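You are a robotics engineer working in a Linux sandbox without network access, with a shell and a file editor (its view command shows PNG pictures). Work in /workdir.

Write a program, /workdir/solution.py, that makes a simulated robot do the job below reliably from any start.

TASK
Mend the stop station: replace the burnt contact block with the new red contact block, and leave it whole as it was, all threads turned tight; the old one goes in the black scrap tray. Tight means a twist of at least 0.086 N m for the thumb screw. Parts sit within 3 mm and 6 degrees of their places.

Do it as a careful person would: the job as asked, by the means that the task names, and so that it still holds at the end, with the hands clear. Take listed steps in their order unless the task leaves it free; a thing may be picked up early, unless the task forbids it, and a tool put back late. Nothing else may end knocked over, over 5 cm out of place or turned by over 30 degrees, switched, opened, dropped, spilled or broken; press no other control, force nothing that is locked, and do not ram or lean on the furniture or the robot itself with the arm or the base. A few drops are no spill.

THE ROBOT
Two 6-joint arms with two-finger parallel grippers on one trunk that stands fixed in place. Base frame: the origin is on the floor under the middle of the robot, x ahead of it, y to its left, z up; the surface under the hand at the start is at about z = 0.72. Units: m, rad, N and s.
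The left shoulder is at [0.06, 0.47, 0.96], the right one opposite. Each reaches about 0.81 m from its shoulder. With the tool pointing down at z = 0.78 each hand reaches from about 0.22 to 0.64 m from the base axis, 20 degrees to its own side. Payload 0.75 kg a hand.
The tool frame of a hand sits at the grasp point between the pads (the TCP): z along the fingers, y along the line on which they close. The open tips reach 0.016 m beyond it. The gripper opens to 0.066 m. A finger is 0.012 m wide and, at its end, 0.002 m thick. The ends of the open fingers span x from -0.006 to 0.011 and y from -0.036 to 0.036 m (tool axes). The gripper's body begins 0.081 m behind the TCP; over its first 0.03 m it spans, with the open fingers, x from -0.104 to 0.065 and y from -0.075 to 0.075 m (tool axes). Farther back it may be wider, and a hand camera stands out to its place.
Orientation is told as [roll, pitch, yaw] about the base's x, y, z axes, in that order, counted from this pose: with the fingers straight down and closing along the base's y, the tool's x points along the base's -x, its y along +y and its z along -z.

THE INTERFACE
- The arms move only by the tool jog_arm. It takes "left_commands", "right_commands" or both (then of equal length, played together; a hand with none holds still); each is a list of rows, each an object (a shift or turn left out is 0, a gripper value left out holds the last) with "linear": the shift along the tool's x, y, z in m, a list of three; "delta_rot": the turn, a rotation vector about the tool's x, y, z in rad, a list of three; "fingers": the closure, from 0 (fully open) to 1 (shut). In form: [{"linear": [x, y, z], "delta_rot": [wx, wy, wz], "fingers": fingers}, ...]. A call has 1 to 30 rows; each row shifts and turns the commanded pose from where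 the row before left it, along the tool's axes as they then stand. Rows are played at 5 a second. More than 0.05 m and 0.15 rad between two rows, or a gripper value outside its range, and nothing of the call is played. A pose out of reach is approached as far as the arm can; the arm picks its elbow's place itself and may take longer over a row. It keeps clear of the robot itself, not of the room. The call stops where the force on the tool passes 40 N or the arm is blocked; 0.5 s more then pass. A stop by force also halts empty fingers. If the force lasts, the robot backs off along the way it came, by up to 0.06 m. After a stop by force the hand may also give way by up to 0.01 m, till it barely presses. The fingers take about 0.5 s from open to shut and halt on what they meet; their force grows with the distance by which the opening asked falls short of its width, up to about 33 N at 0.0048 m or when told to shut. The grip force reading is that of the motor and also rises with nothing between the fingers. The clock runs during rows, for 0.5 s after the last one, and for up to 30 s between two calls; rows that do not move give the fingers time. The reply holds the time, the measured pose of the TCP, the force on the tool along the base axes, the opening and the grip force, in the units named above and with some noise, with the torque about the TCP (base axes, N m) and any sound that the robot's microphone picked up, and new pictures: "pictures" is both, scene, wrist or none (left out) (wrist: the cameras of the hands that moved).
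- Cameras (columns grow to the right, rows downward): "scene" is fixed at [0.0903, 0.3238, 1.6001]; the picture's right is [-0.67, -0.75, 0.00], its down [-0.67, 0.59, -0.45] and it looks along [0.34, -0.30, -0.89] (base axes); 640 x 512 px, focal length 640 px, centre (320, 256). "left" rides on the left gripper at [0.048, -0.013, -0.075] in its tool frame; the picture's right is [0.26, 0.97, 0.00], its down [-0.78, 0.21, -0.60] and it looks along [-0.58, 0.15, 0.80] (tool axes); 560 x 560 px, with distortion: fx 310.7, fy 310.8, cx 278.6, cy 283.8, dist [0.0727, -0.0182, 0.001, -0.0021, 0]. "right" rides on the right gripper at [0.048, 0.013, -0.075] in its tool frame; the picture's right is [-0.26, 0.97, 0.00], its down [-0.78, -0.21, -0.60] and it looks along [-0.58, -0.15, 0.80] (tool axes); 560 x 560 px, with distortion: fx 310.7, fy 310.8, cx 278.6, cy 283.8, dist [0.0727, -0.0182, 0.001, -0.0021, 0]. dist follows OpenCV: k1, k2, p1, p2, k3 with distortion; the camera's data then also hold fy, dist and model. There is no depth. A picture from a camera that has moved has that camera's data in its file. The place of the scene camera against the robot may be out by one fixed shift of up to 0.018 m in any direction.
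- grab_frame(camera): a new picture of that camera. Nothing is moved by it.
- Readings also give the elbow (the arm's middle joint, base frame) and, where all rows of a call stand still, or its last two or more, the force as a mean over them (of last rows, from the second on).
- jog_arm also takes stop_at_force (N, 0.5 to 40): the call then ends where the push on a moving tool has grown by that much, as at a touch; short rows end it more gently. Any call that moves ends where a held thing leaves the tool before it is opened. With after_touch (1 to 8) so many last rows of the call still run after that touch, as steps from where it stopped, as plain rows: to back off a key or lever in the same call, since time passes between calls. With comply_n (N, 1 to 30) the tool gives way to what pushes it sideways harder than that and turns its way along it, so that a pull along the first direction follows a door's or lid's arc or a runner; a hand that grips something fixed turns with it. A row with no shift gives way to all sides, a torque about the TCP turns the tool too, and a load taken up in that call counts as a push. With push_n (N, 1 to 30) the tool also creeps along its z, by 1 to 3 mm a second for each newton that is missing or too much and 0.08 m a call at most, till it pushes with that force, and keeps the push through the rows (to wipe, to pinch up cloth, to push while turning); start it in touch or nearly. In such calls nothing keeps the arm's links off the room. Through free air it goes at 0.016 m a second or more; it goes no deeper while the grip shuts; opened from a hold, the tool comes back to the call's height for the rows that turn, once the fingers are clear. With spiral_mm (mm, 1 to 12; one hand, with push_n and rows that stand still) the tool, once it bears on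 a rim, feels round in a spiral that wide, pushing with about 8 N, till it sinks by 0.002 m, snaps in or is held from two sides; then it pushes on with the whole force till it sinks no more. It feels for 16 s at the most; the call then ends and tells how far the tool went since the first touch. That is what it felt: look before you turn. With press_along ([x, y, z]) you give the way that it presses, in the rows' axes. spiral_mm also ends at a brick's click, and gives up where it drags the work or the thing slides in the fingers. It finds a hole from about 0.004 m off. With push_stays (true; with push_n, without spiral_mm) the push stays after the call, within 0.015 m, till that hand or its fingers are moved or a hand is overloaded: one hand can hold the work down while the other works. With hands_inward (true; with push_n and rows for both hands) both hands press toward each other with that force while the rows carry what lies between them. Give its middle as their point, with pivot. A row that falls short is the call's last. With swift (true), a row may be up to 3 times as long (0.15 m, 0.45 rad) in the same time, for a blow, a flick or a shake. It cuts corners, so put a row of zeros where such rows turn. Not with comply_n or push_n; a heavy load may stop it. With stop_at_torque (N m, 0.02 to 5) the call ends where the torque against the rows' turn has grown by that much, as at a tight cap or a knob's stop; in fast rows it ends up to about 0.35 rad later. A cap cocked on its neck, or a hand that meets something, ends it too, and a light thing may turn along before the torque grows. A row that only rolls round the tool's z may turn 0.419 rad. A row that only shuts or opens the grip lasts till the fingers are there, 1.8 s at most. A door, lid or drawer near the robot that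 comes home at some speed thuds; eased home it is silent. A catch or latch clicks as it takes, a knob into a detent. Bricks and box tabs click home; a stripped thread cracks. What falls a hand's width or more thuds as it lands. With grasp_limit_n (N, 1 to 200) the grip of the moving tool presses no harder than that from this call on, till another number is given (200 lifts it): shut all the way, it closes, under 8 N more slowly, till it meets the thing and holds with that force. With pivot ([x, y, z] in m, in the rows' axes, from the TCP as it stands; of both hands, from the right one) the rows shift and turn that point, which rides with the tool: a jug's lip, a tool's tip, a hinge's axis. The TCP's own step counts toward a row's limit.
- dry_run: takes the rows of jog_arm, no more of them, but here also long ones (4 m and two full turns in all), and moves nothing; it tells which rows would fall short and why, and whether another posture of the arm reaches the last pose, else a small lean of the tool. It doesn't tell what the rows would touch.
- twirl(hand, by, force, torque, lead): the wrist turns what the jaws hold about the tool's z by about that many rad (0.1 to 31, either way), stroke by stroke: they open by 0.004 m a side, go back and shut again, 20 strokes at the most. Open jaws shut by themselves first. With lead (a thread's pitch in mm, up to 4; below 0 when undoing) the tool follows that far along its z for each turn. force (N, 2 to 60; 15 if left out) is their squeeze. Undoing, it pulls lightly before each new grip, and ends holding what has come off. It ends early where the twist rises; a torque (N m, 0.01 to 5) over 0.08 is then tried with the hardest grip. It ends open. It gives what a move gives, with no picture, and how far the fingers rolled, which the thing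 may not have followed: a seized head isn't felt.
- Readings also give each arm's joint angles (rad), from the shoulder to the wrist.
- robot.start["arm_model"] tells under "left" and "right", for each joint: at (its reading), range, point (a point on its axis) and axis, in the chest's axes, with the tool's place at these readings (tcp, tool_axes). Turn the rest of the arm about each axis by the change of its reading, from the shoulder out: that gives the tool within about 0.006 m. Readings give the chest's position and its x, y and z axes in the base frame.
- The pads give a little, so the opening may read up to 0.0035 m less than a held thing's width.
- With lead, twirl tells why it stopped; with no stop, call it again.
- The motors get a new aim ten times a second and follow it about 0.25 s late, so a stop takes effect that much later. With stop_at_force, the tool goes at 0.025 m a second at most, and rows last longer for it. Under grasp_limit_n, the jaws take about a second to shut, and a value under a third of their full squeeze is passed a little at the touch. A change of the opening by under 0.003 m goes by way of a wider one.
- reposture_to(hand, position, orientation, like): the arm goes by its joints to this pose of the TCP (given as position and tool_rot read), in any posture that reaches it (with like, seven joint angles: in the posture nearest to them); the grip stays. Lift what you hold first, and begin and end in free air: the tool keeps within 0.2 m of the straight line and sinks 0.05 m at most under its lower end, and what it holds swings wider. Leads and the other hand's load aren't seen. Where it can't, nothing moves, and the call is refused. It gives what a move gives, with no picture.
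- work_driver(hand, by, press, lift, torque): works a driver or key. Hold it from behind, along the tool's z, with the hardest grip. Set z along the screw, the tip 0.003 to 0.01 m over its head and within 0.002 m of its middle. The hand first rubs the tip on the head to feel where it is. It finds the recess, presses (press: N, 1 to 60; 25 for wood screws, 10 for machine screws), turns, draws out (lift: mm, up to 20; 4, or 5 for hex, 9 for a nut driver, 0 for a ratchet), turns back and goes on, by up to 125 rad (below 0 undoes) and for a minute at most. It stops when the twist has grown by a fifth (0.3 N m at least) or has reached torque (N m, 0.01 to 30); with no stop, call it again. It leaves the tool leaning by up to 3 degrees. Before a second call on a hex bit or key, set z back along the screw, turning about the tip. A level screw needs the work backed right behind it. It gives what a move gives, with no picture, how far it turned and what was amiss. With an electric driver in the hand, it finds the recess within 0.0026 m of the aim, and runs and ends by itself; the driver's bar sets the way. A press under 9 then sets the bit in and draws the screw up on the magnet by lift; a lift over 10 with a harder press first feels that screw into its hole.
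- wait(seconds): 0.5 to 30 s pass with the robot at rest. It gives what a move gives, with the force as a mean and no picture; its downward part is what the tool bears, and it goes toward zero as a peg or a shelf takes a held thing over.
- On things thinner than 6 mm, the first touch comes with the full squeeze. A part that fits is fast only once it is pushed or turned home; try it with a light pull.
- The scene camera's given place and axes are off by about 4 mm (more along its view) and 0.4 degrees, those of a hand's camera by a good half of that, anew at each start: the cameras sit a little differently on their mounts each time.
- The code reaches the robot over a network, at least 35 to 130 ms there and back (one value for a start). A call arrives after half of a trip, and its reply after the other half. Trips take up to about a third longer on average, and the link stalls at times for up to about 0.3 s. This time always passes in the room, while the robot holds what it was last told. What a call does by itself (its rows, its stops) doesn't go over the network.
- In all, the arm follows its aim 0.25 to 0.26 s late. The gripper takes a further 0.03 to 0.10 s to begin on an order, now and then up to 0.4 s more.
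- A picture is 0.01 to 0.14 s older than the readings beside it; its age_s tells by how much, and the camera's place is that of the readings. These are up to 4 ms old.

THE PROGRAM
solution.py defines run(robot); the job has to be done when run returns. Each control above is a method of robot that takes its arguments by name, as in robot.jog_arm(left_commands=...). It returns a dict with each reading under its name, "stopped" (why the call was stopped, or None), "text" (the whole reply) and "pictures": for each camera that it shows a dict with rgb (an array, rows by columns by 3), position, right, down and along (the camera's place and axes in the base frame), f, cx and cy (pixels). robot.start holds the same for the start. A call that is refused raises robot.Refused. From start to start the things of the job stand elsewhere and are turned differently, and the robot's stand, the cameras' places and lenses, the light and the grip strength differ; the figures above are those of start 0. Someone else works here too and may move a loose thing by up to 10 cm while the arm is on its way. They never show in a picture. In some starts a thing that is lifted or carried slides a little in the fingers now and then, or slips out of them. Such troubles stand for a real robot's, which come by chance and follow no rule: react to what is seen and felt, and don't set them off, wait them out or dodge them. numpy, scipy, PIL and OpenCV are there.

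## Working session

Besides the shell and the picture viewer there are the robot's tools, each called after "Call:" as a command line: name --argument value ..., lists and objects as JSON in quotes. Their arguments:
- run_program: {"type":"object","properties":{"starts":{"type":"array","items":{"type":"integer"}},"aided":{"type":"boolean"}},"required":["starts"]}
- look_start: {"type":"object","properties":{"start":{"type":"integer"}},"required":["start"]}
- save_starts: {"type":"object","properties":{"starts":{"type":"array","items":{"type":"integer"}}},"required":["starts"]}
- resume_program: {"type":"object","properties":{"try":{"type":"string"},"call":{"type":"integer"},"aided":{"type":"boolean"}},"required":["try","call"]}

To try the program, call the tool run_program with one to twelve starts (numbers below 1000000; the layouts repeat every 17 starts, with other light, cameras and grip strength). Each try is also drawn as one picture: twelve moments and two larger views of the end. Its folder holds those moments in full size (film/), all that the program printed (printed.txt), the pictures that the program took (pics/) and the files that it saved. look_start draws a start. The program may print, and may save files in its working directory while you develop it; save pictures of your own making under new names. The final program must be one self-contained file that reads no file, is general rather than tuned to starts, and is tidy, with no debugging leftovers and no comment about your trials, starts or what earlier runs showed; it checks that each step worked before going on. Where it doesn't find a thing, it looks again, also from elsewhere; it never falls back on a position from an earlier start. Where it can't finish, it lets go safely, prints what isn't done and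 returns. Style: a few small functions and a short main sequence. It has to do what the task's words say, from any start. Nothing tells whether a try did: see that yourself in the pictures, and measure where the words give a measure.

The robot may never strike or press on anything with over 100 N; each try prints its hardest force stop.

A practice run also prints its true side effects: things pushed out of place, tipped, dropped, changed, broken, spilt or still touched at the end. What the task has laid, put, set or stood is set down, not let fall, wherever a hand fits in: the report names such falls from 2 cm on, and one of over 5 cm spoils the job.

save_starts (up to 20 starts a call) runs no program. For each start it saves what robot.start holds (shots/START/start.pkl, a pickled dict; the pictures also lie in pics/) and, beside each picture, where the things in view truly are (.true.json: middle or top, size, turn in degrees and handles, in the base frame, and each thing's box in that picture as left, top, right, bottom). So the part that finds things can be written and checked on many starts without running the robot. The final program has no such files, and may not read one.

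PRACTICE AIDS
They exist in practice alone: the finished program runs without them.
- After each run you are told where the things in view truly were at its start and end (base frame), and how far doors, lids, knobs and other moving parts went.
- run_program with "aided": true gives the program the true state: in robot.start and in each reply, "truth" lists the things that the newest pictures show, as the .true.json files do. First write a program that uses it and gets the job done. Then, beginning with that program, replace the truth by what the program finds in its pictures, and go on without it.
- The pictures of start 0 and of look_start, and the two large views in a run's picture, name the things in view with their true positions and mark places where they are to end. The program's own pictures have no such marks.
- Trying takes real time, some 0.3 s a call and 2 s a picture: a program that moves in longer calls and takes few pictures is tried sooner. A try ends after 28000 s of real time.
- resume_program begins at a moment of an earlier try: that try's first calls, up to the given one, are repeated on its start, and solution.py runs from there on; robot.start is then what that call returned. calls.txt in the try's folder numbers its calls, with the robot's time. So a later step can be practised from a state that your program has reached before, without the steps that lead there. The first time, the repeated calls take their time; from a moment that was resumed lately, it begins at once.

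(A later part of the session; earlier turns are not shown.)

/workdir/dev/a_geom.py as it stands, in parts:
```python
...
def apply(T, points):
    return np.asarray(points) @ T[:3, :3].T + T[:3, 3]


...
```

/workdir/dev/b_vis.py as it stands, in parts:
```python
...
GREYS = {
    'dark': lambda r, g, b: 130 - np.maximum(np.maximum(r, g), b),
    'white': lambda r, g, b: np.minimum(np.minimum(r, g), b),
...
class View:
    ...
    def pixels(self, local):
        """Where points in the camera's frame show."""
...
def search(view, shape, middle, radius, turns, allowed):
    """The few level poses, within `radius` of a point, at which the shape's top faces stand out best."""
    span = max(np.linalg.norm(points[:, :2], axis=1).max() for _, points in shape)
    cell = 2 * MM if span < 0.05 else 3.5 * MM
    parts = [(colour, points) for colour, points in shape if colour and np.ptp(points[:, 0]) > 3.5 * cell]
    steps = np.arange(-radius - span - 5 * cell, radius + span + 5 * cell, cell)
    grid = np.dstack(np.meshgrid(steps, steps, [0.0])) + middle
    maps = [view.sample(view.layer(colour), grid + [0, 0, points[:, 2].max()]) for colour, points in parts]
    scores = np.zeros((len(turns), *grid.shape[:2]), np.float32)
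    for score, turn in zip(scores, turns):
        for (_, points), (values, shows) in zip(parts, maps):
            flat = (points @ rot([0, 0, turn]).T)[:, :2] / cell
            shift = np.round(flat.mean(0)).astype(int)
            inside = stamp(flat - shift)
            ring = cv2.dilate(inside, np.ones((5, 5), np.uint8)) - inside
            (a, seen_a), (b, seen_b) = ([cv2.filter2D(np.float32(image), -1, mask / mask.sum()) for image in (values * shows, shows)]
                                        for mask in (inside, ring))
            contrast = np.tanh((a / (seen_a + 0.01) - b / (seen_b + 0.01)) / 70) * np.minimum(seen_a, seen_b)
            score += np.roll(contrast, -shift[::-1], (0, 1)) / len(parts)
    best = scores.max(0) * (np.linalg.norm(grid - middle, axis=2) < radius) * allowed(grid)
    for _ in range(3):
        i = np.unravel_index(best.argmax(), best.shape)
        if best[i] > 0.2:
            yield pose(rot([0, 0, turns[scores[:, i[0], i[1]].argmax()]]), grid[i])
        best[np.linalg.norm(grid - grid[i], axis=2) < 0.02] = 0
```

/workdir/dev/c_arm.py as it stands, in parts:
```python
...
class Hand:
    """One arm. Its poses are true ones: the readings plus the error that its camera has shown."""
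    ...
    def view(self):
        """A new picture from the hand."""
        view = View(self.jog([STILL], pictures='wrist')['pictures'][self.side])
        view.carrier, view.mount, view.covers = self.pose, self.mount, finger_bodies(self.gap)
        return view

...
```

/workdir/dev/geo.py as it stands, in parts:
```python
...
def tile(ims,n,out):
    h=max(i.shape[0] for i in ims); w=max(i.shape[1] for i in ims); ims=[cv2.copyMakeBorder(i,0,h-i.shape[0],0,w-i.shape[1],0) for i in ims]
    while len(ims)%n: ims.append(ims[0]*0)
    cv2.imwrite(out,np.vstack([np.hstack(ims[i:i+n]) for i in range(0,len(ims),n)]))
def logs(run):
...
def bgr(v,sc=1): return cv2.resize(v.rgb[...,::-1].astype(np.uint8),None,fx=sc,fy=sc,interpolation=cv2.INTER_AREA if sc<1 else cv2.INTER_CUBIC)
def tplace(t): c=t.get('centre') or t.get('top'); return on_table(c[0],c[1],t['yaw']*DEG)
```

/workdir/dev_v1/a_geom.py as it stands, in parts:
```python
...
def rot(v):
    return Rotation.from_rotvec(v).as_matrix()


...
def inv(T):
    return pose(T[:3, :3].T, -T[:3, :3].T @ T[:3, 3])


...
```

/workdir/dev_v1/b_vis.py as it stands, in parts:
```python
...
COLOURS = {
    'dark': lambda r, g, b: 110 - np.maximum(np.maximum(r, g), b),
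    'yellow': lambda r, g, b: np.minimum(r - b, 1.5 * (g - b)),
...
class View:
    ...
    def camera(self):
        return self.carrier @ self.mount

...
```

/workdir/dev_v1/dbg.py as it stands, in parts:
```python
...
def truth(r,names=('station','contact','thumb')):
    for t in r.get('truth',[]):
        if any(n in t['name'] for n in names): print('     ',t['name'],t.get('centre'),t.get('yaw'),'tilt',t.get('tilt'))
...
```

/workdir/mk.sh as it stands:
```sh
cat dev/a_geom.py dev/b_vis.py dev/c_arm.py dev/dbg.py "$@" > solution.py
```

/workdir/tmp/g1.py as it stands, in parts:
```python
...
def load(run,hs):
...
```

```bash
cd /workdir; for f in tmp/s2.py tmp/m1.py tmp/m4.py tmp/reach2.py dev/e20.py; do echo "#### $f"; cat $f; done; python3 tmp/reach2.py
```

```text
#### tmp/s2.py
exec(open('dev/geo.py').read())
import json,glob
def truths(s):
    T={}
    for f in glob.glob(f'shots/{s}/pics/*.true.json'):
        j=json.load(open(f)); j=j if isinstance(j,list) else j.get('things',j)
        for t in j: T[t['name']]=t
    return T
def test(v,T,mid,rad,zs):
    line=''; S=tplace(T['stop station lid'])
    for name,shape,n,per in(('stop station lid',LID,36,360),('red contact block',block('red'),12,180),('black scrap tray',TRAY,12,180)):
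        t0=time.time(); m=tplace(T[name])[:3,3]+[.03,.04,0] if mid is None else mid
        al=(lambda g:True) if shape is LID else (lambda g:(abs(apply(inv(S),g)[...,:2])>[.11,.04]).any(-1))
        C=[fit(v,shape,P,np.r_[8*MM,8*MM,zs,.5*DEG,.5*DEG,8*DEG],8) for P in search(v,shape,m,rad,np.arange(n)*per/n*DEG,al)]
        line+=' | %.1fs '%(time.time()-t0)+' '.join('%.2f%s'%(sh,'*' if np.linalg.norm(Q[:2,3]-tplace(T[name])[:2,3])<.025 and abs(wrap(np.degrees(yaw_of(Q))-T[name]['yaw'],per))<10 else ' ') for sh,Q in C).ljust(17)
    return line
if __name__=='__main__':
  for s in range(17): print('%2d'%s,test(View(pickle.load(open(f'shots/{s}/start.pkl','rb'))['pictures']['scene']),truths(s),np.array([.42,.06,TABLE]),.33,8*MM))
  for s in '1 3 5 6 10 11'.split():
    for v in logs('024_start'+s):
        if v.tag in('block','tray'): print(s,v.side[0],v.tag[0],test(v,truths(s),None,.16,2*MM))
#### tmp/m1.py
exec(open('dev/geo.py').read())
CELL=4*MM
GRID=np.dstack(np.meshgrid(np.arange(.1,.7,CELL),np.arange(-.4,.8,CELL),indexing='ij'))
def top_view(view,points):
    local=apply(inv(view.camera),points); px=view.pixels(local).astype(np.float32)
    flat=(local[...,:2]/np.maximum(local[...,2:],.004)).reshape(-1,2)
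    shows=(local[...,2]>.02)&(px>3).all(-1)&(px<np.array(view.rgb.shape[1::-1])-4).all(-1)
    for body in view.covers: shows&=~within(hull(apply(inv(view.mount),body))[1],flat,6/view.focal[0]).reshape(shows.shape)
    return px,shows
def judge(view):
    P=np.dstack([GRID,np.full(GRID.shape[:2],TABLE)])
    px,shows=top_view(view,P); eye=view.camera[:3,3]
    shows&=np.linalg.norm(GRID-eye[:2],axis=2)<1.3*(eye[2]-TABLE)
    im=np.log(cv2.GaussianBlur(view.rgb,(0,0),1.2)+10); g=im.mean(2)
    grad=np.hypot(cv2.Sobel(g,-1,1,0),cv2.Sobel(g,-1,0,1))/8; grad=cv2.dilate(grad,np.ones((3,3)))
    top=cv2.remap(im,px,None,cv2.INTER_LINEAR); gr=cv2.remap(grad,px,None,cv2.INTER_LINEAR)
    lum=top.mean(2); chroma=top-lum[...,None]; ok=shows&(lum>np.log(100))&(np.linalg.norm(chroma,axis=2)<.2)
    cast=np.median(chroma[ok],0) if ok.any() else 0
    plain=(lum>np.log(75))&(np.linalg.norm(chroma-cast,axis=2)<.07)&(gr<.03)
    return shows,plain,np.exp(top)-10,gr
ims=[]
for s in sys.argv[1:]:
    V=logs('024_start'+s); V=[v for v in V if v.side=='left' and v.tag in('map','block','tray')]
    J=[judge(v) for v in V]; seen=sum(j[0]*1 for j in J); bad=sum((j[0]&~j[1])*1 for j in J)
    mos=sum(j[2]*j[0][...,None] for j in J)/np.maximum(seen,1)[...,None]
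    m=np.dstack([np.clip(seen*40,0,255),(seen>0)*(bad==0)*255,np.clip(bad*80,0,255)])
    ims+=[cv2.resize(a.astype(np.uint8)[::-1,::-1],None,fx=1.5,fy=1.5,interpolation=0) for a in(mos[...,::-1],m)]
tile(ims,4,'tmp/m.png')
#### tmp/m4.py
exec(open('dev/geo.py').read())
from scipy.optimize import least_squares
class Rb: pass
for s in '1 3 5 6 10 11'.split():
    rb=Rb(); rb.start=pickle.load(open(f'shots/{s}/start.pkl','rb')); V=logs('024_start'+s); S=tplace(V[0].truth['stop station lid'])
    for side in('left','right'):
        h=Hand(rb,side); D=[]
        for v in [v for v in V if v.side==side][1:]:
            e=v.info['error']; read=nudged(v.carrier,-h.swung(e,v.carrier))
            P,sc=search(v,LID,S,.05,np.arange(-10,11,5)*DEG,4*MM)
            P,x,sh=fit(v,LID,P,np.r_[10*MM,10*MM,0,0,0,5*DEG],np.r_[0,0,8*MM,4*DEG,4*DEG,0]); v.carrier=nudged(v.carrier,x)
            n=sum(len(o[1]) for o in outline(v,LID,inv(v.camera)@P)); k=len(list(outline(v,LID,inv(v.camera)@P)))
            if sh<.85 or k<4: continue
            true=S@inv(P)@v.carrier; h.error=np.zeros(6); q=h.joints_for(read); D.append((q,read,true))
        # residual measured at the lid: where the model would put the lid
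        def res(model):
            return np.concatenate([difference(model(q,read)@inv(true)@S,S)*[1e3,1e3,1e3,57.3,57.3,57.3] for q,read,true in D])
        def rj(x): 
            r=res(lambda q,read:h.forward(q+x[:6])[0]).reshape(-1,6); r[:,5]-=x[6]; return np.r_[r.ravel(),x[:6]*10,x[6]*3]
        def rc(x):
            r=res(lambda q,read:nudged(read@pose(rot([0,0,x[5]])),h.swung(np.r_[x[:5],0],read))).reshape(-1,6); r[:,5]-=x[6]; return np.r_[r.ravel(),x[:6]*10,x[6]*3]
        a=least_squares(rj,np.zeros(7)); b=least_squares(rc,np.zeros(7)); rms=lambda f:np.round(np.sqrt((f[:-7].reshape(-1,6)**2).mean(0)),1)
        print(s,side,len(D),'joint',np.round(np.degrees(a.x[:6]),1),rms(a.fun),'| const',rms(b.fun))
#### tmp/reach2.py
exec(open('dev/geo.py').read())
import json,glob
class Rb: pass
for s in range(17):
    st=pickle.load(open(f'shots/{s}/start.pkl','rb')); T={}
    for f in glob.glob(f'shots/{s}/pics/*.true.json'):
        j=json.load(open(f)); j=j if isinstance(j,list) else j.get('things',j)
        for t in j: T[t['name']]=t
    c=lambda n:(T[n].get('centre') or T[n].get('top') or T[n].get('middle')) if n in T else [np.nan]*3
    S=on_table(*c('stop station lid')[:2],T['stop station lid']['yaw']*DEG); Ls,Rs=np.array([.06,.47]),np.array([.06,-.47])
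    d=lambda p,sh:np.linalg.norm(np.array(p)[:2]-sh)*1e3; P=lambda x,y:apply(S,[x*MM,y*MM,0])
    az=np.degrees(wrap(np.arctan2(*(Rs-P(50,0)[:2])[::-1])-yaw_of(S)))
    print('%2d st (%.3f %.3f) %4.0f | R blue %3.0f az %4.0f | L burnt %3.0f green %3.0f | +screws L %3.0f %3.0f R %3.0f %3.0f | blk (%.2f %.2f) L %3.0f R %3.0f | tray (%.2f %.2f) L %3.0f R %3.0f | stand (%.2f %.3f)'%(s,*S[:2,3],np.degrees(yaw_of(S)),d(P(50,0),Rs),az,d(P(-67,0),Ls),d(P(0,0),Ls),d(P(95,-26),Ls),d(P(95,26),Ls),d(P(95,-26),Rs),d(P(95,26),Rs),*c('red contact block')[:2],d(c('red contact block'),Ls),d(c('red contact block'),Rs),*c('black scrap tray')[:2],d(c('black scrap tray'),Ls),d(c('black scrap tray'),Rs),*c('screw stand')[:2]))
#### dev/e20.py
def run(robot):
  try:
    L,R=Hand(robot,'left'),Hand(robot,'right')
    S=true_place(robot.start,'stop station lid'); B=true_place(robot.start,'red contact block'); T=true_place(robot.start,'black scrap tray')
    R.park(); L.park()
    r=robot.grab_frame(camera='scene'); LOG.append(dict(side='scene',pic=r['pictures']['scene'],truth=r.get('truth'),tag='scene',t=0))
    for h in (L,R):
        TAG[0]='lid'; h.overlook(S[:3,3]); m0=h.mount; ok=h.find_mount(); v=h.view()
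        P,sc=search(v,LID,S,.06,np.arange(-10,11,5)*DEG,4*MM); P,x,sh=fit(v,LID,P,np.r_[10*MM,10*MM,0,0,0,5*DEG],h.doubt); h.correct(x)
        print(h.side,ok,np.round((h.mount-m0)[:3,3]*1e3,1),'%.2f %.2f'%(sc,sh),np.round(difference(P,S)[[0,1,5]]*[1e3,1e3,57.3],1),np.round(h.error[2:]*[1e3,57.3,57.3,57.3],1))
        h.move(h.drawn_in(h.leaning(P[:3,3]+[0,0,.15],0 if h.distance(P[:3,3])<.58 else 20*DEG))); v=h.view(); P,x,sh=fit(v,LID,P,np.r_[10*MM,10*MM,0,0,0,2*DEG],h.doubt,22); h.correct(x)
        print('      %.2f'%sh,np.round(difference(P,S)[[0,1,5]]*[1e3,1e3,57.3],1),np.round(h.error[2:]*[1e3,57.3,57.3,57.3],1))
        TAG[0]='block'; h.overlook(B[:3,3]); h.view()
        TAG[0]='tray'; h.overlook(T[:3,3]); h.view()
        TAG[0]='map'
        for r,a in (((.25,-45),(.42,-45),(.57,-50),(.25,10),(.42,10)) if h is L else ((.42,55),(.57,55))):
            h.overlook(h.shoulder+r*np.array([np.cos(a*DEG),np.sin(a*DEG),0])); h.view()
        h.park()
  finally: dump()
 0 st (0.368 0.179) -113 | R blue 668 az   -3 | L burnt 405 green 424 | +screws L 443 488 R 623 625 | blk (0.36 -0.01) L 563 R 553 | tray (0.46 -0.04) L 648 R 587 | stand (0.42 0.345)
 1 st (0.353 0.066)  -73 | R blue 577 az  -49 | L burnt 436 green 499 | +screws L 583 597 R 528 570 | blk (0.46 0.07) L 570 R 669 | tray (0.41 -0.15) L 711 R 475 | stand (0.42 0.245)
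 2 st (0.375 0.035) -125 | R blue 545 az    3 | L burnt 519 green 537 | +screws L 552 598 R 503 499 | blk (0.32 -0.14) L 665 R 421 | tray (0.44 -0.16) L 738 R 486 | stand (0.42 0.195)
 3 st (0.461 0.122)  -63 | R blue 692 az  -65 | L burnt 470 green 531 | +screws L 612 629 R 650 698 | blk (0.33 0.21) L 378 R 730 | tray (0.50 -0.07) L 692 R 596 | stand (0.47 0.295)
 4 st (0.344 -0.028) -138 | R blue 477 az   17 | L burnt 563 green 573 | +screws L 577 625 R 443 427 | blk (0.41 0.12) L 494 R 681 | tray (0.34 -0.20) L 723 R 395 | stand (0.37 0.195)
 5 st (0.329 0.140)  -91 | R blue 621 az  -25 | L burnt 377 green 426 | +screws L 488 517 R 569 592 | blk (0.26 0.08) L 437 R 589 | tray (0.45 0.03) L 593 R 633 | stand (0.42 0.395)
 6 st (0.455 0.205) -127 | R blue 732 az    7 | L burnt 484 green 476 | +screws L 454 506 R 692 685 | blk (0.38 0.06) L 520 R 624 | tray (0.52 0.03) L 634 R 675 | stand (0.47 0.395)
 7 st (0.321 0.148)  -87 | R blue 626 az  -28 | L burnt 362 green 414 | +screws L 482 508 R 574 600 | blk (0.30 -0.07) L 592 R 466 | tray (0.45 0.10) L 537 R 697 | stand (0.42 0.345)
 8 st (0.462 0.109) -109 | R blue 657 az  -17 | L burnt 518 green 540 | +screws L 562 606 R 606 623 | blk (0.35 -0.08) L 623 R 481 | tray (0.46 -0.09) L 686 R 558 | stand (0.47 0.295)
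 9 st (0.335 -0.006)  -93 | R blue 496 az  -30 | L burnt 495 green 550 | +screws L 620 644 R 444 472 | blk (0.42 -0.09) L 661 R 524 | tray (0.43 -0.19) L 752 R 465 | stand (0.37 0.195)
10 st (0.396 0.001)  -71 | R blue 551 az  -59 | L burnt 513 green 577 | +screws L 663 675 R 506 552 | blk (0.26 -0.22) L 719 R 319 | tray (0.41 -0.19) L 747 R 443 | stand (0.37 0.195)
11 st (0.410 0.068) -101 | R blue 596 az  -24 | L burnt 495 green 533 | +screws L 578 615 R 544 567 | blk (0.39 -0.10) L 655 R 496 | tray (0.48 -0.12) L 728 R 544 | stand (0.47 0.245)
12 st (0.391 0.129) -107 | R blue 636 az  -13 | L burnt 447 green 475 | +screws L 507 548 R 586 598 | blk (0.36 -0.04) L 590 R 526 | tray (0.46 -0.10) L 700 R 543 | stand (0.42 0.295)
13 st (0.386 0.115)  -93 | R blue 625 az  -28 | L burnt 438 green 482 | +screws L 537 569 R 573 599 | blk (0.47 0.15) L 517 R 747 | tray (0.51 -0.03) L 671 R 634 | stand (0.47 0.345)
14 st (0.364 0.067)  -91 | R blue 574 az  -31 | L burnt 454 green 505 | +screws L 569 597 R 522 550 | blk (0.49 0.20) L 510 R 796 | tray (0.49 -0.05) L 672 R 601 | stand (0.47 0.295)
15 st (0.387 0.127) -108 | R blue 632 az  -12 | L burnt 446 green 474 | +screws L 505 547 R 583 594 | blk (0.35 0.32) L 327 R 844 | tray (0.53 0.04) L 638 R 693 | stand (0.47 0.345)
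16 st (0.406 0.032)  -97 | R blue 566 az  -30 | L burnt 513 green 558 | +screws L 613 645 R 514 542 | blk (0.32 -0.10) L 622 R 456 | tray (0.41 -0.18) L 741 R 448 | stand (0.42 0.195)
```

View /workdir/start0/pics/000_scene.png

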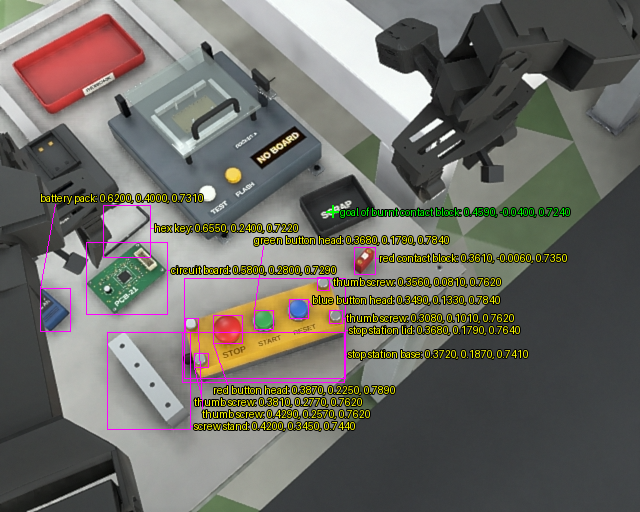

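```bash
cd /workdir; export OMP_NUM_THREADS=1; cat > tmp/t.py <<'E'
exec(open('dev/geo.py').read())
ims=[]
for s in '1 3 5 6 10 11'.split():
    V=logs('024_start'+s)
    for v in V:
        if v.tag=='tray': ims.append(bgr(v,.6))
tile(ims,4,'tmp/m.png')
E
python3 tmp/t.py
```

```text
(no output)
```

View /workdir/tmp/m.png

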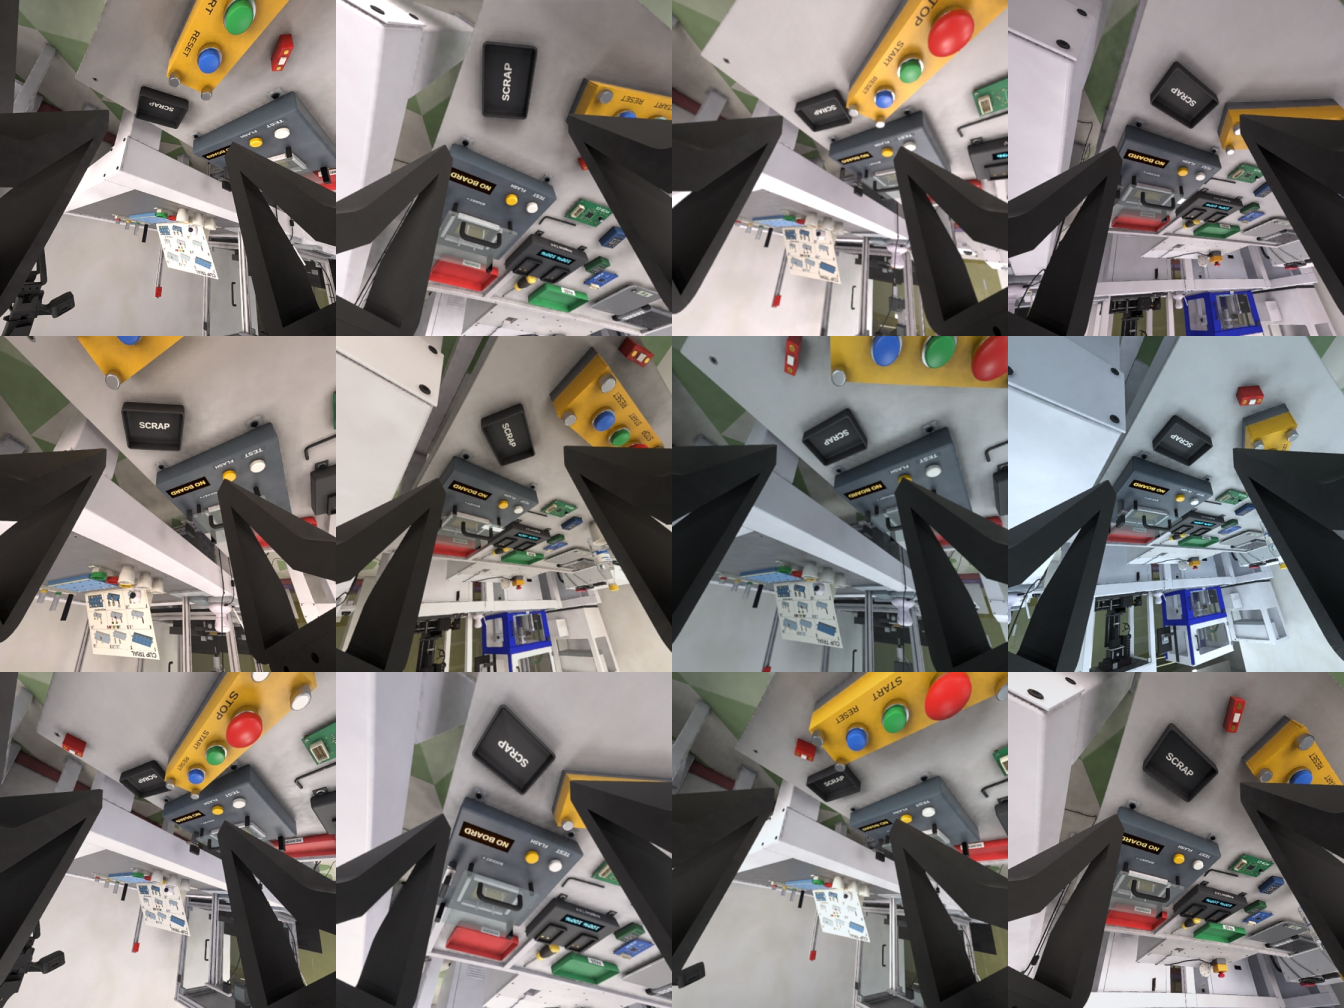

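```bash
cd /workdir; export OMP_NUM_THREADS=1; python3 - <<'E'
s=open('dev/b_vis.py').read()
s=s.replace("""            flat = (points @ rot([0, 0, turn]).T)[:, :2] / cell
""","""            flat = (points @ rot([0, 0, turn]).T + sight * (points[:, 2:].max() - points[:, 2:]))[:, :2] / cell
""")
s=s.replace("""    scores = np.zeros((len(turns), *grid.shape[:2]), np.float32)
""","""    sight = (view.camera[:3, 3] - middle) / (view.camera[2, 3] - middle[2])
    scores = np.zeros((len(turns), *grid.shape[:2]), np.float32)
""")
s=s.replace("130 - np.maximum(np.maximum(r, g), b)","110 - np.maximum(np.maximum(r, g), b)")
open('dev/b_vis.py','w').write(s)
E
sed -i "s/(('stop station lid',LID,36,360),/(('stop station lid',LID,24,360),/" tmp/s2.py; time python3 tmp/s2.py
```

```text
 0  | 9.0s 1.00* 0.27  0.24  | 2.9s 0.89* 0.30  0.41  | 1.2s 0.92* 0.36  0.44*
 1  | 8.9s 1.00* 0.25  0.36  | 2.9s 1.00* 0.41  0.30  | 1.2s 0.91* 0.39* 0.29 
 2  | 7.7s 1.00* 0.36  0.35  | 2.6s 1.00* 0.00  0.00  | 1.1s 0.88* 0.29  0.31 
 3  | 7.4s 1.00* 0.36  0.35  | 2.5s 0.97* 0.28  0.24  | 1.1s 0.90* 0.40  0.48 
 4  | 8.4s 1.00* 0.36  0.35  | 2.6s 1.00* 0.37  0.26  | 1.2s 0.32  0.59* 0.41 
 5  | 8.1s 1.00* 0.36  0.35  | 3.1s 0.89* 0.40  0.51  | 1.5s 0.81* 0.37  0.43 
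 6  | 8.5s 1.00* 0.38  0.24  | 2.8s 0.94* 0.34  0.32  | 1.3s 0.90* 0.37  0.41 
 7  | 8.2s 1.00* 0.38  0.37  | 2.8s 0.97* 0.23  0.26  | 1.1s 1.00* 0.31  0.47*
 8  | 8.3s 1.00* 0.37  0.38  | 3.1s 0.97* 0.33  0.27  | 1.2s 0.98* 0.22  0.34 
 9  | 8.2s 1.00* 0.36  0.36  | 2.9s 0.94* 0.24  0.18  | 1.2s 0.77* 0.27  0.47 
10  | 9.0s 1.00* 0.36  0.35  | 3.4s 0.83* 0.10  0.00  | 1.6s 0.88* 0.31  0.27 
11  | 8.9s 0.94* 0.37  0.30  | 3.1s 0.73* 0.00  0.00  | 1.1s 0.43  0.63* 0.24 
12  | 7.9s 0.99* 0.38  0.35  | 2.5s 0.95* 0.30  0.00  | 1.1s 0.62* 0.17  0.50 
13  | 7.8s 1.00* 0.36  0.26  | 2.6s 0.93* 0.30  0.40  | 1.1s 0.75* 0.34  0.23 
14  | 7.8s 0.99* 0.36  0.36  | 2.6s 0.53* 0.18  0.00  | 1.1s 0.96* 0.29  0.44 
15  | 7.8s 1.00* 0.36  0.36  | 3.1s 0.93* 0.25  0.24  | 1.1s 0.87* 0.29  0.41 
16  | 8.3s 1.00* 0.37  0.34  | 2.9s 0.98* 0.31  0.37  | 1.2s 0.89* 0.46  0.26 
1 l b  | 3.3s 0.91* 0.21  0.57  | 0.9s 1.00* 0.21  0.00  | 0.3s                  
1 l t  | 2.9s 0.88* 0.33  0.20  | 0.9s 0.94* 0.00  0.00  | 0.4s 0.97* 0.97* 0.43 
1 r b  | 2.9s 0.96* 0.36  0.20  | 0.9s 0.98* 0.23  0.00  | 0.4s 0.94* 0.41  0.61 
1 r t  | 2.9s                   | 0.8s 0.17  0.00  0.00  | 0.3s 0.92* 0.50* 0.47*
3 l b  | 3.0s 0.94* 0.27  0.36  | 0.8s 0.92* 0.14  0.00  | 0.4s 0.74* 0.13  0.29 
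3 l t  | 2.9s 0.92* 0.31  0.20  | 0.9s 0.17              | 0.4s 0.86* 0.45  0.39 
3 r b  | 3.1s 0.90* 0.25  0.34  | 0.9s 0.97* 0.32  0.00  | 0.4s 0.25  0.18  0.22 
3 r t  | 3.0s                   | 0.7s                   | 0.5s 0.93* 0.37* 0.35 
5 l b  | 2.9s 0.84* 0.32  0.40  | 1.0s 0.99* 0.13  0.00  | 0.5s 0.66* 0.66  0.10 
5 l t  | 3.0s                   | 0.9s 0.00  0.00  0.00  | 0.5s 0.65* 0.23* 0.22 
5 r b  | 3.2s 0.96* 0.35  0.24  | 0.8s 0.97* 0.20  0.23  | 0.4s 0.49  0.09  0.92*
5 r t  | 2.8s 1.00* 0.39  0.21  | 0.8s 0.79*             | 0.4s 0.91* 0.48* 0.44*
6 l b  | 2.8s 0.92* 0.33  0.28  | 0.8s 0.91* 0.00  0.00  | 0.4s 0.95* 0.45* 0.55 
6 l t  | 3.3s 0.97* 0.33        | 0.9s 0.82* 0.00  0.00  | 0.4s 0.96* 0.51* 0.44*
6 r b  | 2.8s 0.97* 0.36  0.25  | 0.7s 0.90* 0.00  0.00  | 0.4s 0.98* 0.95* 0.15 
6 r t  | 3.3s                   | 0.8s 0.95* 0.00  0.00  | 0.4s 0.96* 0.46* 0.96*
10 l b  | 3.0s 0.94* 0.34  0.24  | 0.8s 0.49  0.00  0.00  | 0.4s 0.96  0.64  0.40 
10 l t  | 3.1s 0.94* 0.34  0.30  | 0.7s 0.87* 0.00  0.00  | 0.3s 0.80* 0.54  0.19 
10 r b  | 2.6s 0.85* 0.28  0.28  | 0.7s 0.84* 0.00  0.00  | 0.4s 0.94* 0.39  0.41 
10 r t  | 2.8s                   | 0.7s 0.00  0.00        | 0.4s 0.92* 0.39  0.46*
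11 l b  | 2.9s 0.97* 0.35  0.22  | 1.0s 0.98* 0.00  0.00  | 0.4s 0.86* 0.62* 0.44 
11 l t  | 3.2s 0.90* 0.33  0.28  | 0.8s 0.97* 0.00  0.00  | 0.4s 0.89* 0.48  0.38 
11 r b  | 3.0s 0.97* 0.30  0.21  | 0.8s 0.99* 0.00  0.00  | 0.4s 0.95* 0.48  0.10 
11 r t  | 2.8s                   | 0.8s 0.93* 0.00  0.00  | 0.4s 0.95* 0.42  0.19 
real	5m11.162s
user	5m3.686s
sys	0m1.405s
```

```bash
cd /workdir; export OMP_NUM_THREADS=1; cut -c1-230 runs/014_start0/printed.txt | tail -62; cat > tmp/t.py <<'E'
exec(open('dev/geo.py').read())
import json,glob
class Rb: pass
for s in (0,9):
    T={}
    for f in glob.glob(f'shots/{s}/pics/*.true.json'):
        j=json.load(open(f)); j=j if isinstance(j,list) else j.get('things',j)
        for t in j: T[t['name']]=t
    for n,t in T.items(): print(s,n,t.get('centre') or t.get('top'),t.get('size'))
rb=Rb(); rb.start=pickle.load(open(f'shots/0/start.pkl','rb')); h=Hand(rb,'left'); print(h.limits,h.axes)
E
python3 tmp/t.py
```

```text
   look share 0.82 moved [-0.4  0.3] 0.21 err -0.5 [ 1.89 -0.78 -0.28]
   look share 0.72 moved [ 0.3 -0. ] 0.06 err -0.7 [ 1.66 -0.67 -0.29]
   look share 0.86 moved [0.1 0.3] -0.04 err -1.0 [ 1.83 -0.73 -0.28]
at t 585.6 p [-66.    2.6  32.9] tilt [-0.3 -0.2] yaw 89.9 F [-2.4  1.9 -0.8] Tz -0.03 gap 22.9  
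   look share 0.68 moved [ 3.4 -8.2] 1.84 err 1.4 [ 1.62 -3.04  1.19]
   look share 0.71 moved [ 6.5 -2. ] -0.54 err 2.2 [ 1.71 -2.4   1.45]
   look share 0.78 moved [ 5.8 -1.5] -0.46 err 3.0 [ 1.99 -1.73  1.61]
   look share 0.79 moved [-0.2  0.2] -0.02 err 3.1 [ 2.02 -1.78  1.61]
R t 605.4 p [56.8 -0.1 56.4] tilt [-40.3   2.5] yaw 176.1 F [ 2.6  6.5 -7.6] Tz 0.08 gap 0.0  
[ 15.5 -11.6   0.    0.    0.   14.3]
dry every row is in reach
dry every row is in reach
dry every row is in reach
dry right hand would fall short: row 1 (row 1: joint 2 at its end (1 is at the shoulder); short by 0.01 m and 0.0 rad; no clear posture reaches the last pose from here; it does with the tool turned by [0.471, -0.244, 0.0] rad abou
tip [47.8  0.8 42.5] [ -5.8 -11.3   3.6]
      stop station base [0.366, 0.189, 0.741] -114.0 tilt 0
tip [48.6  0.4 35.6] [ -6.9 -11.9   4.9]
      stop station base [0.366, 0.189, 0.741] -114.0 tilt 0
tip [46.7  0.9 35.6] [ 0.  -1.2  8.4]
      stop station base [0.366, 0.189, 0.741] -114.0 tilt 0
tip [45.2 -0.5 34.4] [ 0.1 -1.7  7.7]
      stop station base [0.366, 0.189, 0.741] -114.0 tilt 0
shut t 616.0 p [-65.9   3.7  33.4] tilt [-0.2 -0.2] yaw 89.9 F [-0.4  0.6 -0.3] Tz -0.03 gap 12.6  
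up t 617.2 p [-65.9   3.8  33.4] tilt [-0.1 -0.2] yaw 89.9 F [ 7.6 -5.6 -6.3] Tz -0.07 gap 12.6  
      stop station base [0.366, 0.188, 0.741] -114.0 tilt 0
      burnt contact block [0.389, 0.241, 0.739] -114.0 tilt 0
      R [-2.5, -6.9, 8.8] [0.3575, 0.1222, 0.7673]
up t 619.4 p [-65.2  -0.4  33.5] tilt [ 0.2 -0.4] yaw 90.9 F [ 11.3 -10.5 -12.9] Tz 0.18 gap 12.6  
      stop station base [0.362, 0.189, 0.741] -112.0 tilt 0
      burnt contact block [0.384, 0.243, 0.739] -112.0 tilt 0
      R [-3.5, -5.3, 8.4] [0.3559, 0.1232, 0.7667]
up t 621.8 p [-65.1  -1.3  36.7] tilt [-0.1 -0.6] yaw 89.3 F [ 1.1 -3.8 -9.6] Tz 0.15 gap 12.6  ['heard: pop']
      stop station base [0.362, 0.189, 0.741] -112.0 tilt 0
      burnt contact block [0.385, 0.244, 0.744] -114.0 tilt 0
      R [-1.6, -4.5, 8.4] [0.356, 0.1232, 0.7666]
up t 623.8 p [-67.8   1.7  40.8] tilt [ 0.  -0.1] yaw 89.9 F [ 0.6 -0.7 -5.6] Tz 0.03 gap 12.6  
      stop station base [0.363, 0.189, 0.741] -113.0 tilt 0
      burnt contact block [0.391, 0.245, 0.747] -113.0 tilt 1
      R [-1.4, -3.4, 8.3] [0.3561, 0.1232, 0.7665]
up t 625.8 p [-67.9   4.9  43.4] tilt [0.  0.5] yaw 90.1 F [-1.4  1.2 -7.7] Tz 0.08 gap 12.6  
      stop station base [0.363, 0.189, 0.741] -113.0 tilt 0
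      burnt contact block [0.392, 0.242, 0.749] -113.0 tilt 1
      R [-1.6, -3.8, 8.5] [0.3561, 0.1233, 0.7665]
up t 627.9 p [-66.7   2.8  44.7] tilt [ 0.2 -0.2] yaw 90.2 F [ 1.5 -1.6 -6.5] Tz -0.07 gap 12.6  
      stop station base [0.363, 0.189, 0.741] -113.0 tilt 0
      burnt contact block [0.389, 0.243, 0.75] -113.0 tilt 0
      R [-1.9, -2.3, 9.3] [0.3561, 0.1233, 0.7665]
up t 629.9 p [-67.    3.3  49.3] tilt [ 0.2 -0.1] yaw 90.1 F [ 5.2 -3.4 -7. ] Tz 0.05 gap 12.6  
      stop station base [0.363, 0.189, 0.741] -113.0 tilt 0
      burnt contact block [0.39, 0.243, 0.755] -113.0 tilt 0
      R [-2.3, -2.8, 8.1] [0.3562, 0.1233, 0.7664]
up t 631.7 p [-67.    3.9  53.5] tilt [-0.1  0.3] yaw 89.9 F [ 8.5 -5.2 -7.3] Tz 0.06 gap 12.6  
      stop station base [0.363, 0.189, 0.741] -113.0 tilt 0
      burnt contact block [0.39, 0.243, 0.759] -113.0 tilt 1
      R [-0.8, -2.3, 8.1] [0.3562, 0.1234, 0.7664]
up t 633.7 p [-66.5   2.6  55.6] tilt [ 0.  -0.2] yaw 89.7 F [ 0.6 -1.  -6.9] Tz -0.01 gap 12.6  
      stop station base [0.363, 0.189, 0.741] -113.0 tilt 0
      burnt contact block [0.389, 0.243, 0.761] -114.0 tilt 0
      R [-1.1, -2.4, 9.1] [0.3562, 0.1234, 0.7664]
0 stop station base [0.372, 0.187, 0.741] [0.228, 0.072, 0.042]
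0 stop station lid [0.368, 0.179, 0.764] [0.21, 0.072, 0.044]
0 red contact block [0.361, -0.006, 0.735] [0.014, 0.034, 0.03]
0 red button head [0.387, 0.225, 0.789] [0.038, 0.038, 0.034]
0 green button head [0.368, 0.179, 0.784] [0.025, 0.025, 0.023]
0 blue button head [0.349, 0.133, 0.784] [0.025, 0.025, 0.023]
0 thumb screw [0.356, 0.081, 0.762] [0.016, 0.016, 0.06]
0 black scrap tray [0.459, -0.04, 0.724] [0.094, 0.069]
0 screw stand [0.42, 0.345, 0.744] [0.028, 0.14, 0.048]
0 circuit board [0.58, 0.28, 0.729] [0.1, 0.07, 0.019]
0 small white cup [0.58, 0.5, 0.759] [0.072, 0.07, 0.078]
0 battery pack [0.62, 0.4, 0.731] [0.038, 0.07, 0.022]
0 hex key [0.655, 0.24, 0.722] [0.095, 0.036, 0.005]
9 stop station base [0.336, 0.003, 0.741] [0.228, 0.072, 0.042]
9 stop station lid [0.335, -0.006, 0.764] [0.21, 0.072, 0.044]
9 red contact block [0.417, -0.086, 0.735] [0.014, 0.034, 0.03]
9 red button head [0.338, 0.044, 0.789] [0.038, 0.038, 0.034]
9 green button head [0.335, -0.006, 0.784] [0.025, 0.025, 0.023]
9 blue button head [0.333, -0.056, 0.784] [0.025, 0.025, 0.023]
9 thumb screw [0.356, -0.102, 0.762] [0.016, 0.016, 0.06]
9 black scrap tray [0.428, -0.186, 0.732] [0.1, 0.075, 0.024]
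9 tester lid clamp [0.621, -0.218, 0.817] None
9 screw stand [0.37, 0.195, 0.744] [0.028, 0.14, 0.048]
9 flash button [0.542, -0.09, 0.772] None
9 test button [0.542, -0.04, 0.772] None
[[-3.0543  3.0543]
 [-1.8151  1.2217]
 [ 0.0349  3.1067]
 [-3.0543  3.0543]
 [-1.8326  2.1991]
 [-3.0543  3.0543]] [[ 0.      0.     -1.    ]
 [ 0.2931  0.9561  0.    ]
 [ 0.2931  0.9561  0.    ]
 [-0.9504  0.2914  0.1091]
 [ 0.2932  0.956   0.0011]
 [ 0.0149 -0.0057  0.9999]]
```

```bash
cd /workdir; cut -c1-260 runs/022_start0/printed.txt | grep -v look | tail -25; cut -c1-260 runs/021_start0/printed.txt | grep -v look | tail -12; ls -la --time-style=full-iso runs/024_start*/printed.txt; tail -3 runs/024_start1/calls.txt
```

```text
Traceback (most recent call last):
  File "solution.py", line 520, in run
  File "solution.py", line 526, in run
    h.settle(at(79),step=.007); h.relax()
    ~~~~~~~~^^^^^^^^^^^^^^^^^^
  File "solution.py", line 422, in settle
    self.move(target, step)
    ~~~~~~~~~^^^^^^^^^^^^^^
  File "solution.py", line 417, in move
    raise Trouble(f'the {self.side} hand was stopped: {self.reply["stopped"]}')
<run_path>.Trouble: the left hand was stopped: stopped in row 3 (left hand): the force on the tool passed its limit at 41 N (the readings are from after the stop); the commanded pose is now the measured one
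-rw-r--r-- 1 agent agent 245 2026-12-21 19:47:56.139079008 +0000 runs/024_start1/printed.txt
-rw-r--r-- 1 agent agent 250 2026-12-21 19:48:49.847082201 +0000 runs/024_start10/printed.txt
-rw-r--r-- 1 agent agent 253 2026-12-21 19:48:10.683079873 +0000 runs/024_start11/printed.txt
-rw-r--r-- 1 agent agent 253 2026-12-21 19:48:04.071079480 +0000 runs/024_start3/printed.txt
-rw-r--r-- 1 agent agent 253 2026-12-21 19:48:03.003079416 +0000 runs/024_start5/printed.txt
-rw-r--r-- 1 agent agent 253 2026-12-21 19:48:46.095081978 +0000 runs/024_start6/printed.txt
35 53.9 s jog_arm
36 54.6 s jog_arm
37 58.0 s jog_arm
```

```bash
cd /workdir; export OMP_NUM_THREADS=1; ls runs/015_start0/pics | grep png | tr '\n' ' '; ls runs/012_start0/pics | grep png | tr '\n' ' '; cat dev/mont.py; cat > tmp/t.py <<'E'
exec(open('dev/geo.py').read())
import json,glob
ims=[]
for s in '1 3 5 6 10 11'.split():
    V=logs('024_start'+s)
    for v in V:
        if v.tag=='block':
            t=v.truth.get('red contact block')
            if not t: continue
            b=t['box']; cx,cy=int((b[0]+b[2])/2),int((b[1]+b[3])/2)
            px=v.pixels(apply(inv(v.camera),np.array(t['centre'])))
            cx,cy=np.clip(px.astype(int),50,510)
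            im=cv2.resize(bgr(v)[cy-50:cy+50,cx-50:cx+50],None,fx=3,fy=3,interpolation=cv2.INTER_CUBIC)
            e=apply(inv(tplace(t)),v.camera[:3,3]); cv2.putText(im,'%s %s eye x %.2f y %.2f'%(s,v.side[0],e[0],e[1]),(3,15),0,.5,(255,0,0),1)
            ims.append(im)
tile(ims,4,'tmp/m.png')
E
python3 tmp/t.py
```

```text
426_left.png 430_left.png 437_left.png 439_left.png 442_left.png 447_left.png 454_left.png 462_left.png 464_left.png 466_left.png 471_left.png 472_left.png 478_left.png 483_left.png 484_left.png 488_left.png 283_left.png 283_scene.png 286_left.png 293_left.png 300_left.png 302_left.png 304_left.png 306_left.png 308_left.png 310_left.png 316_left.png 318_left.png 320_left.png 323_left.png 325_left.png 327_left.png 329_left.png 331_left.png 333_left.png 335_left.png 337_left.png 339_left.png 342_left.png 344_left.png 346_left.png 348_left.png 350_left.png 352_left.png 354_left.png 355_left.png 355_scene.png import sys, cv2, numpy as np
# usage: mont.py out ncols scale files...
out,n,sc=sys.argv[1],int(sys.argv[2]),float(sys.argv[3])
ims=[]
for f in sys.argv[4:]:
    im=cv2.imread(f); im=cv2.resize(im,None,fx=sc,fy=sc,interpolation=cv2.INTER_AREA if sc<1 else cv2.INTER_CUBIC)
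    cv2.putText(im,f.split('/')[-1][:-4],(4,16),0,0.5,(0,255,255),1); ims.append(im)
h=max(i.shape[0] for i in ims); w=max(i.shape[1] for i in ims)
ims=[cv2.copyMakeBorder(i,0,h-i.shape[0],0,w-i.shape[1],0) for i in ims]
while len(ims)%n: ims.append(ims[0]*0)
cv2.imwrite(out,np.vstack([np.hstack(ims[i:i+n]) for i in range(0,len(ims),n)]))Traceback (most recent call last):
  File "/workdir/tmp/t.py", line 10, in <module>
    b=t['box']; cx,cy=int((b[0]+b[2])/2),int((b[1]+b[3])/2)
      ~^^^^^^^
KeyError: 'box'
```

```bash
cd /workdir; export OMP_NUM_THREADS=1; sed -i "/b=t\['box'\]/d" tmp/t.py; python3 tmp/t.py; P=runs/012_start0/pics; python3 dev/mont.py tmp/m2.png 3 0.8 $P/323_left.png $P/335_left.png $P/337_left.png $P/344_left.png $P/348_left.png $P/352_left.png
```

```text
(no output)
```

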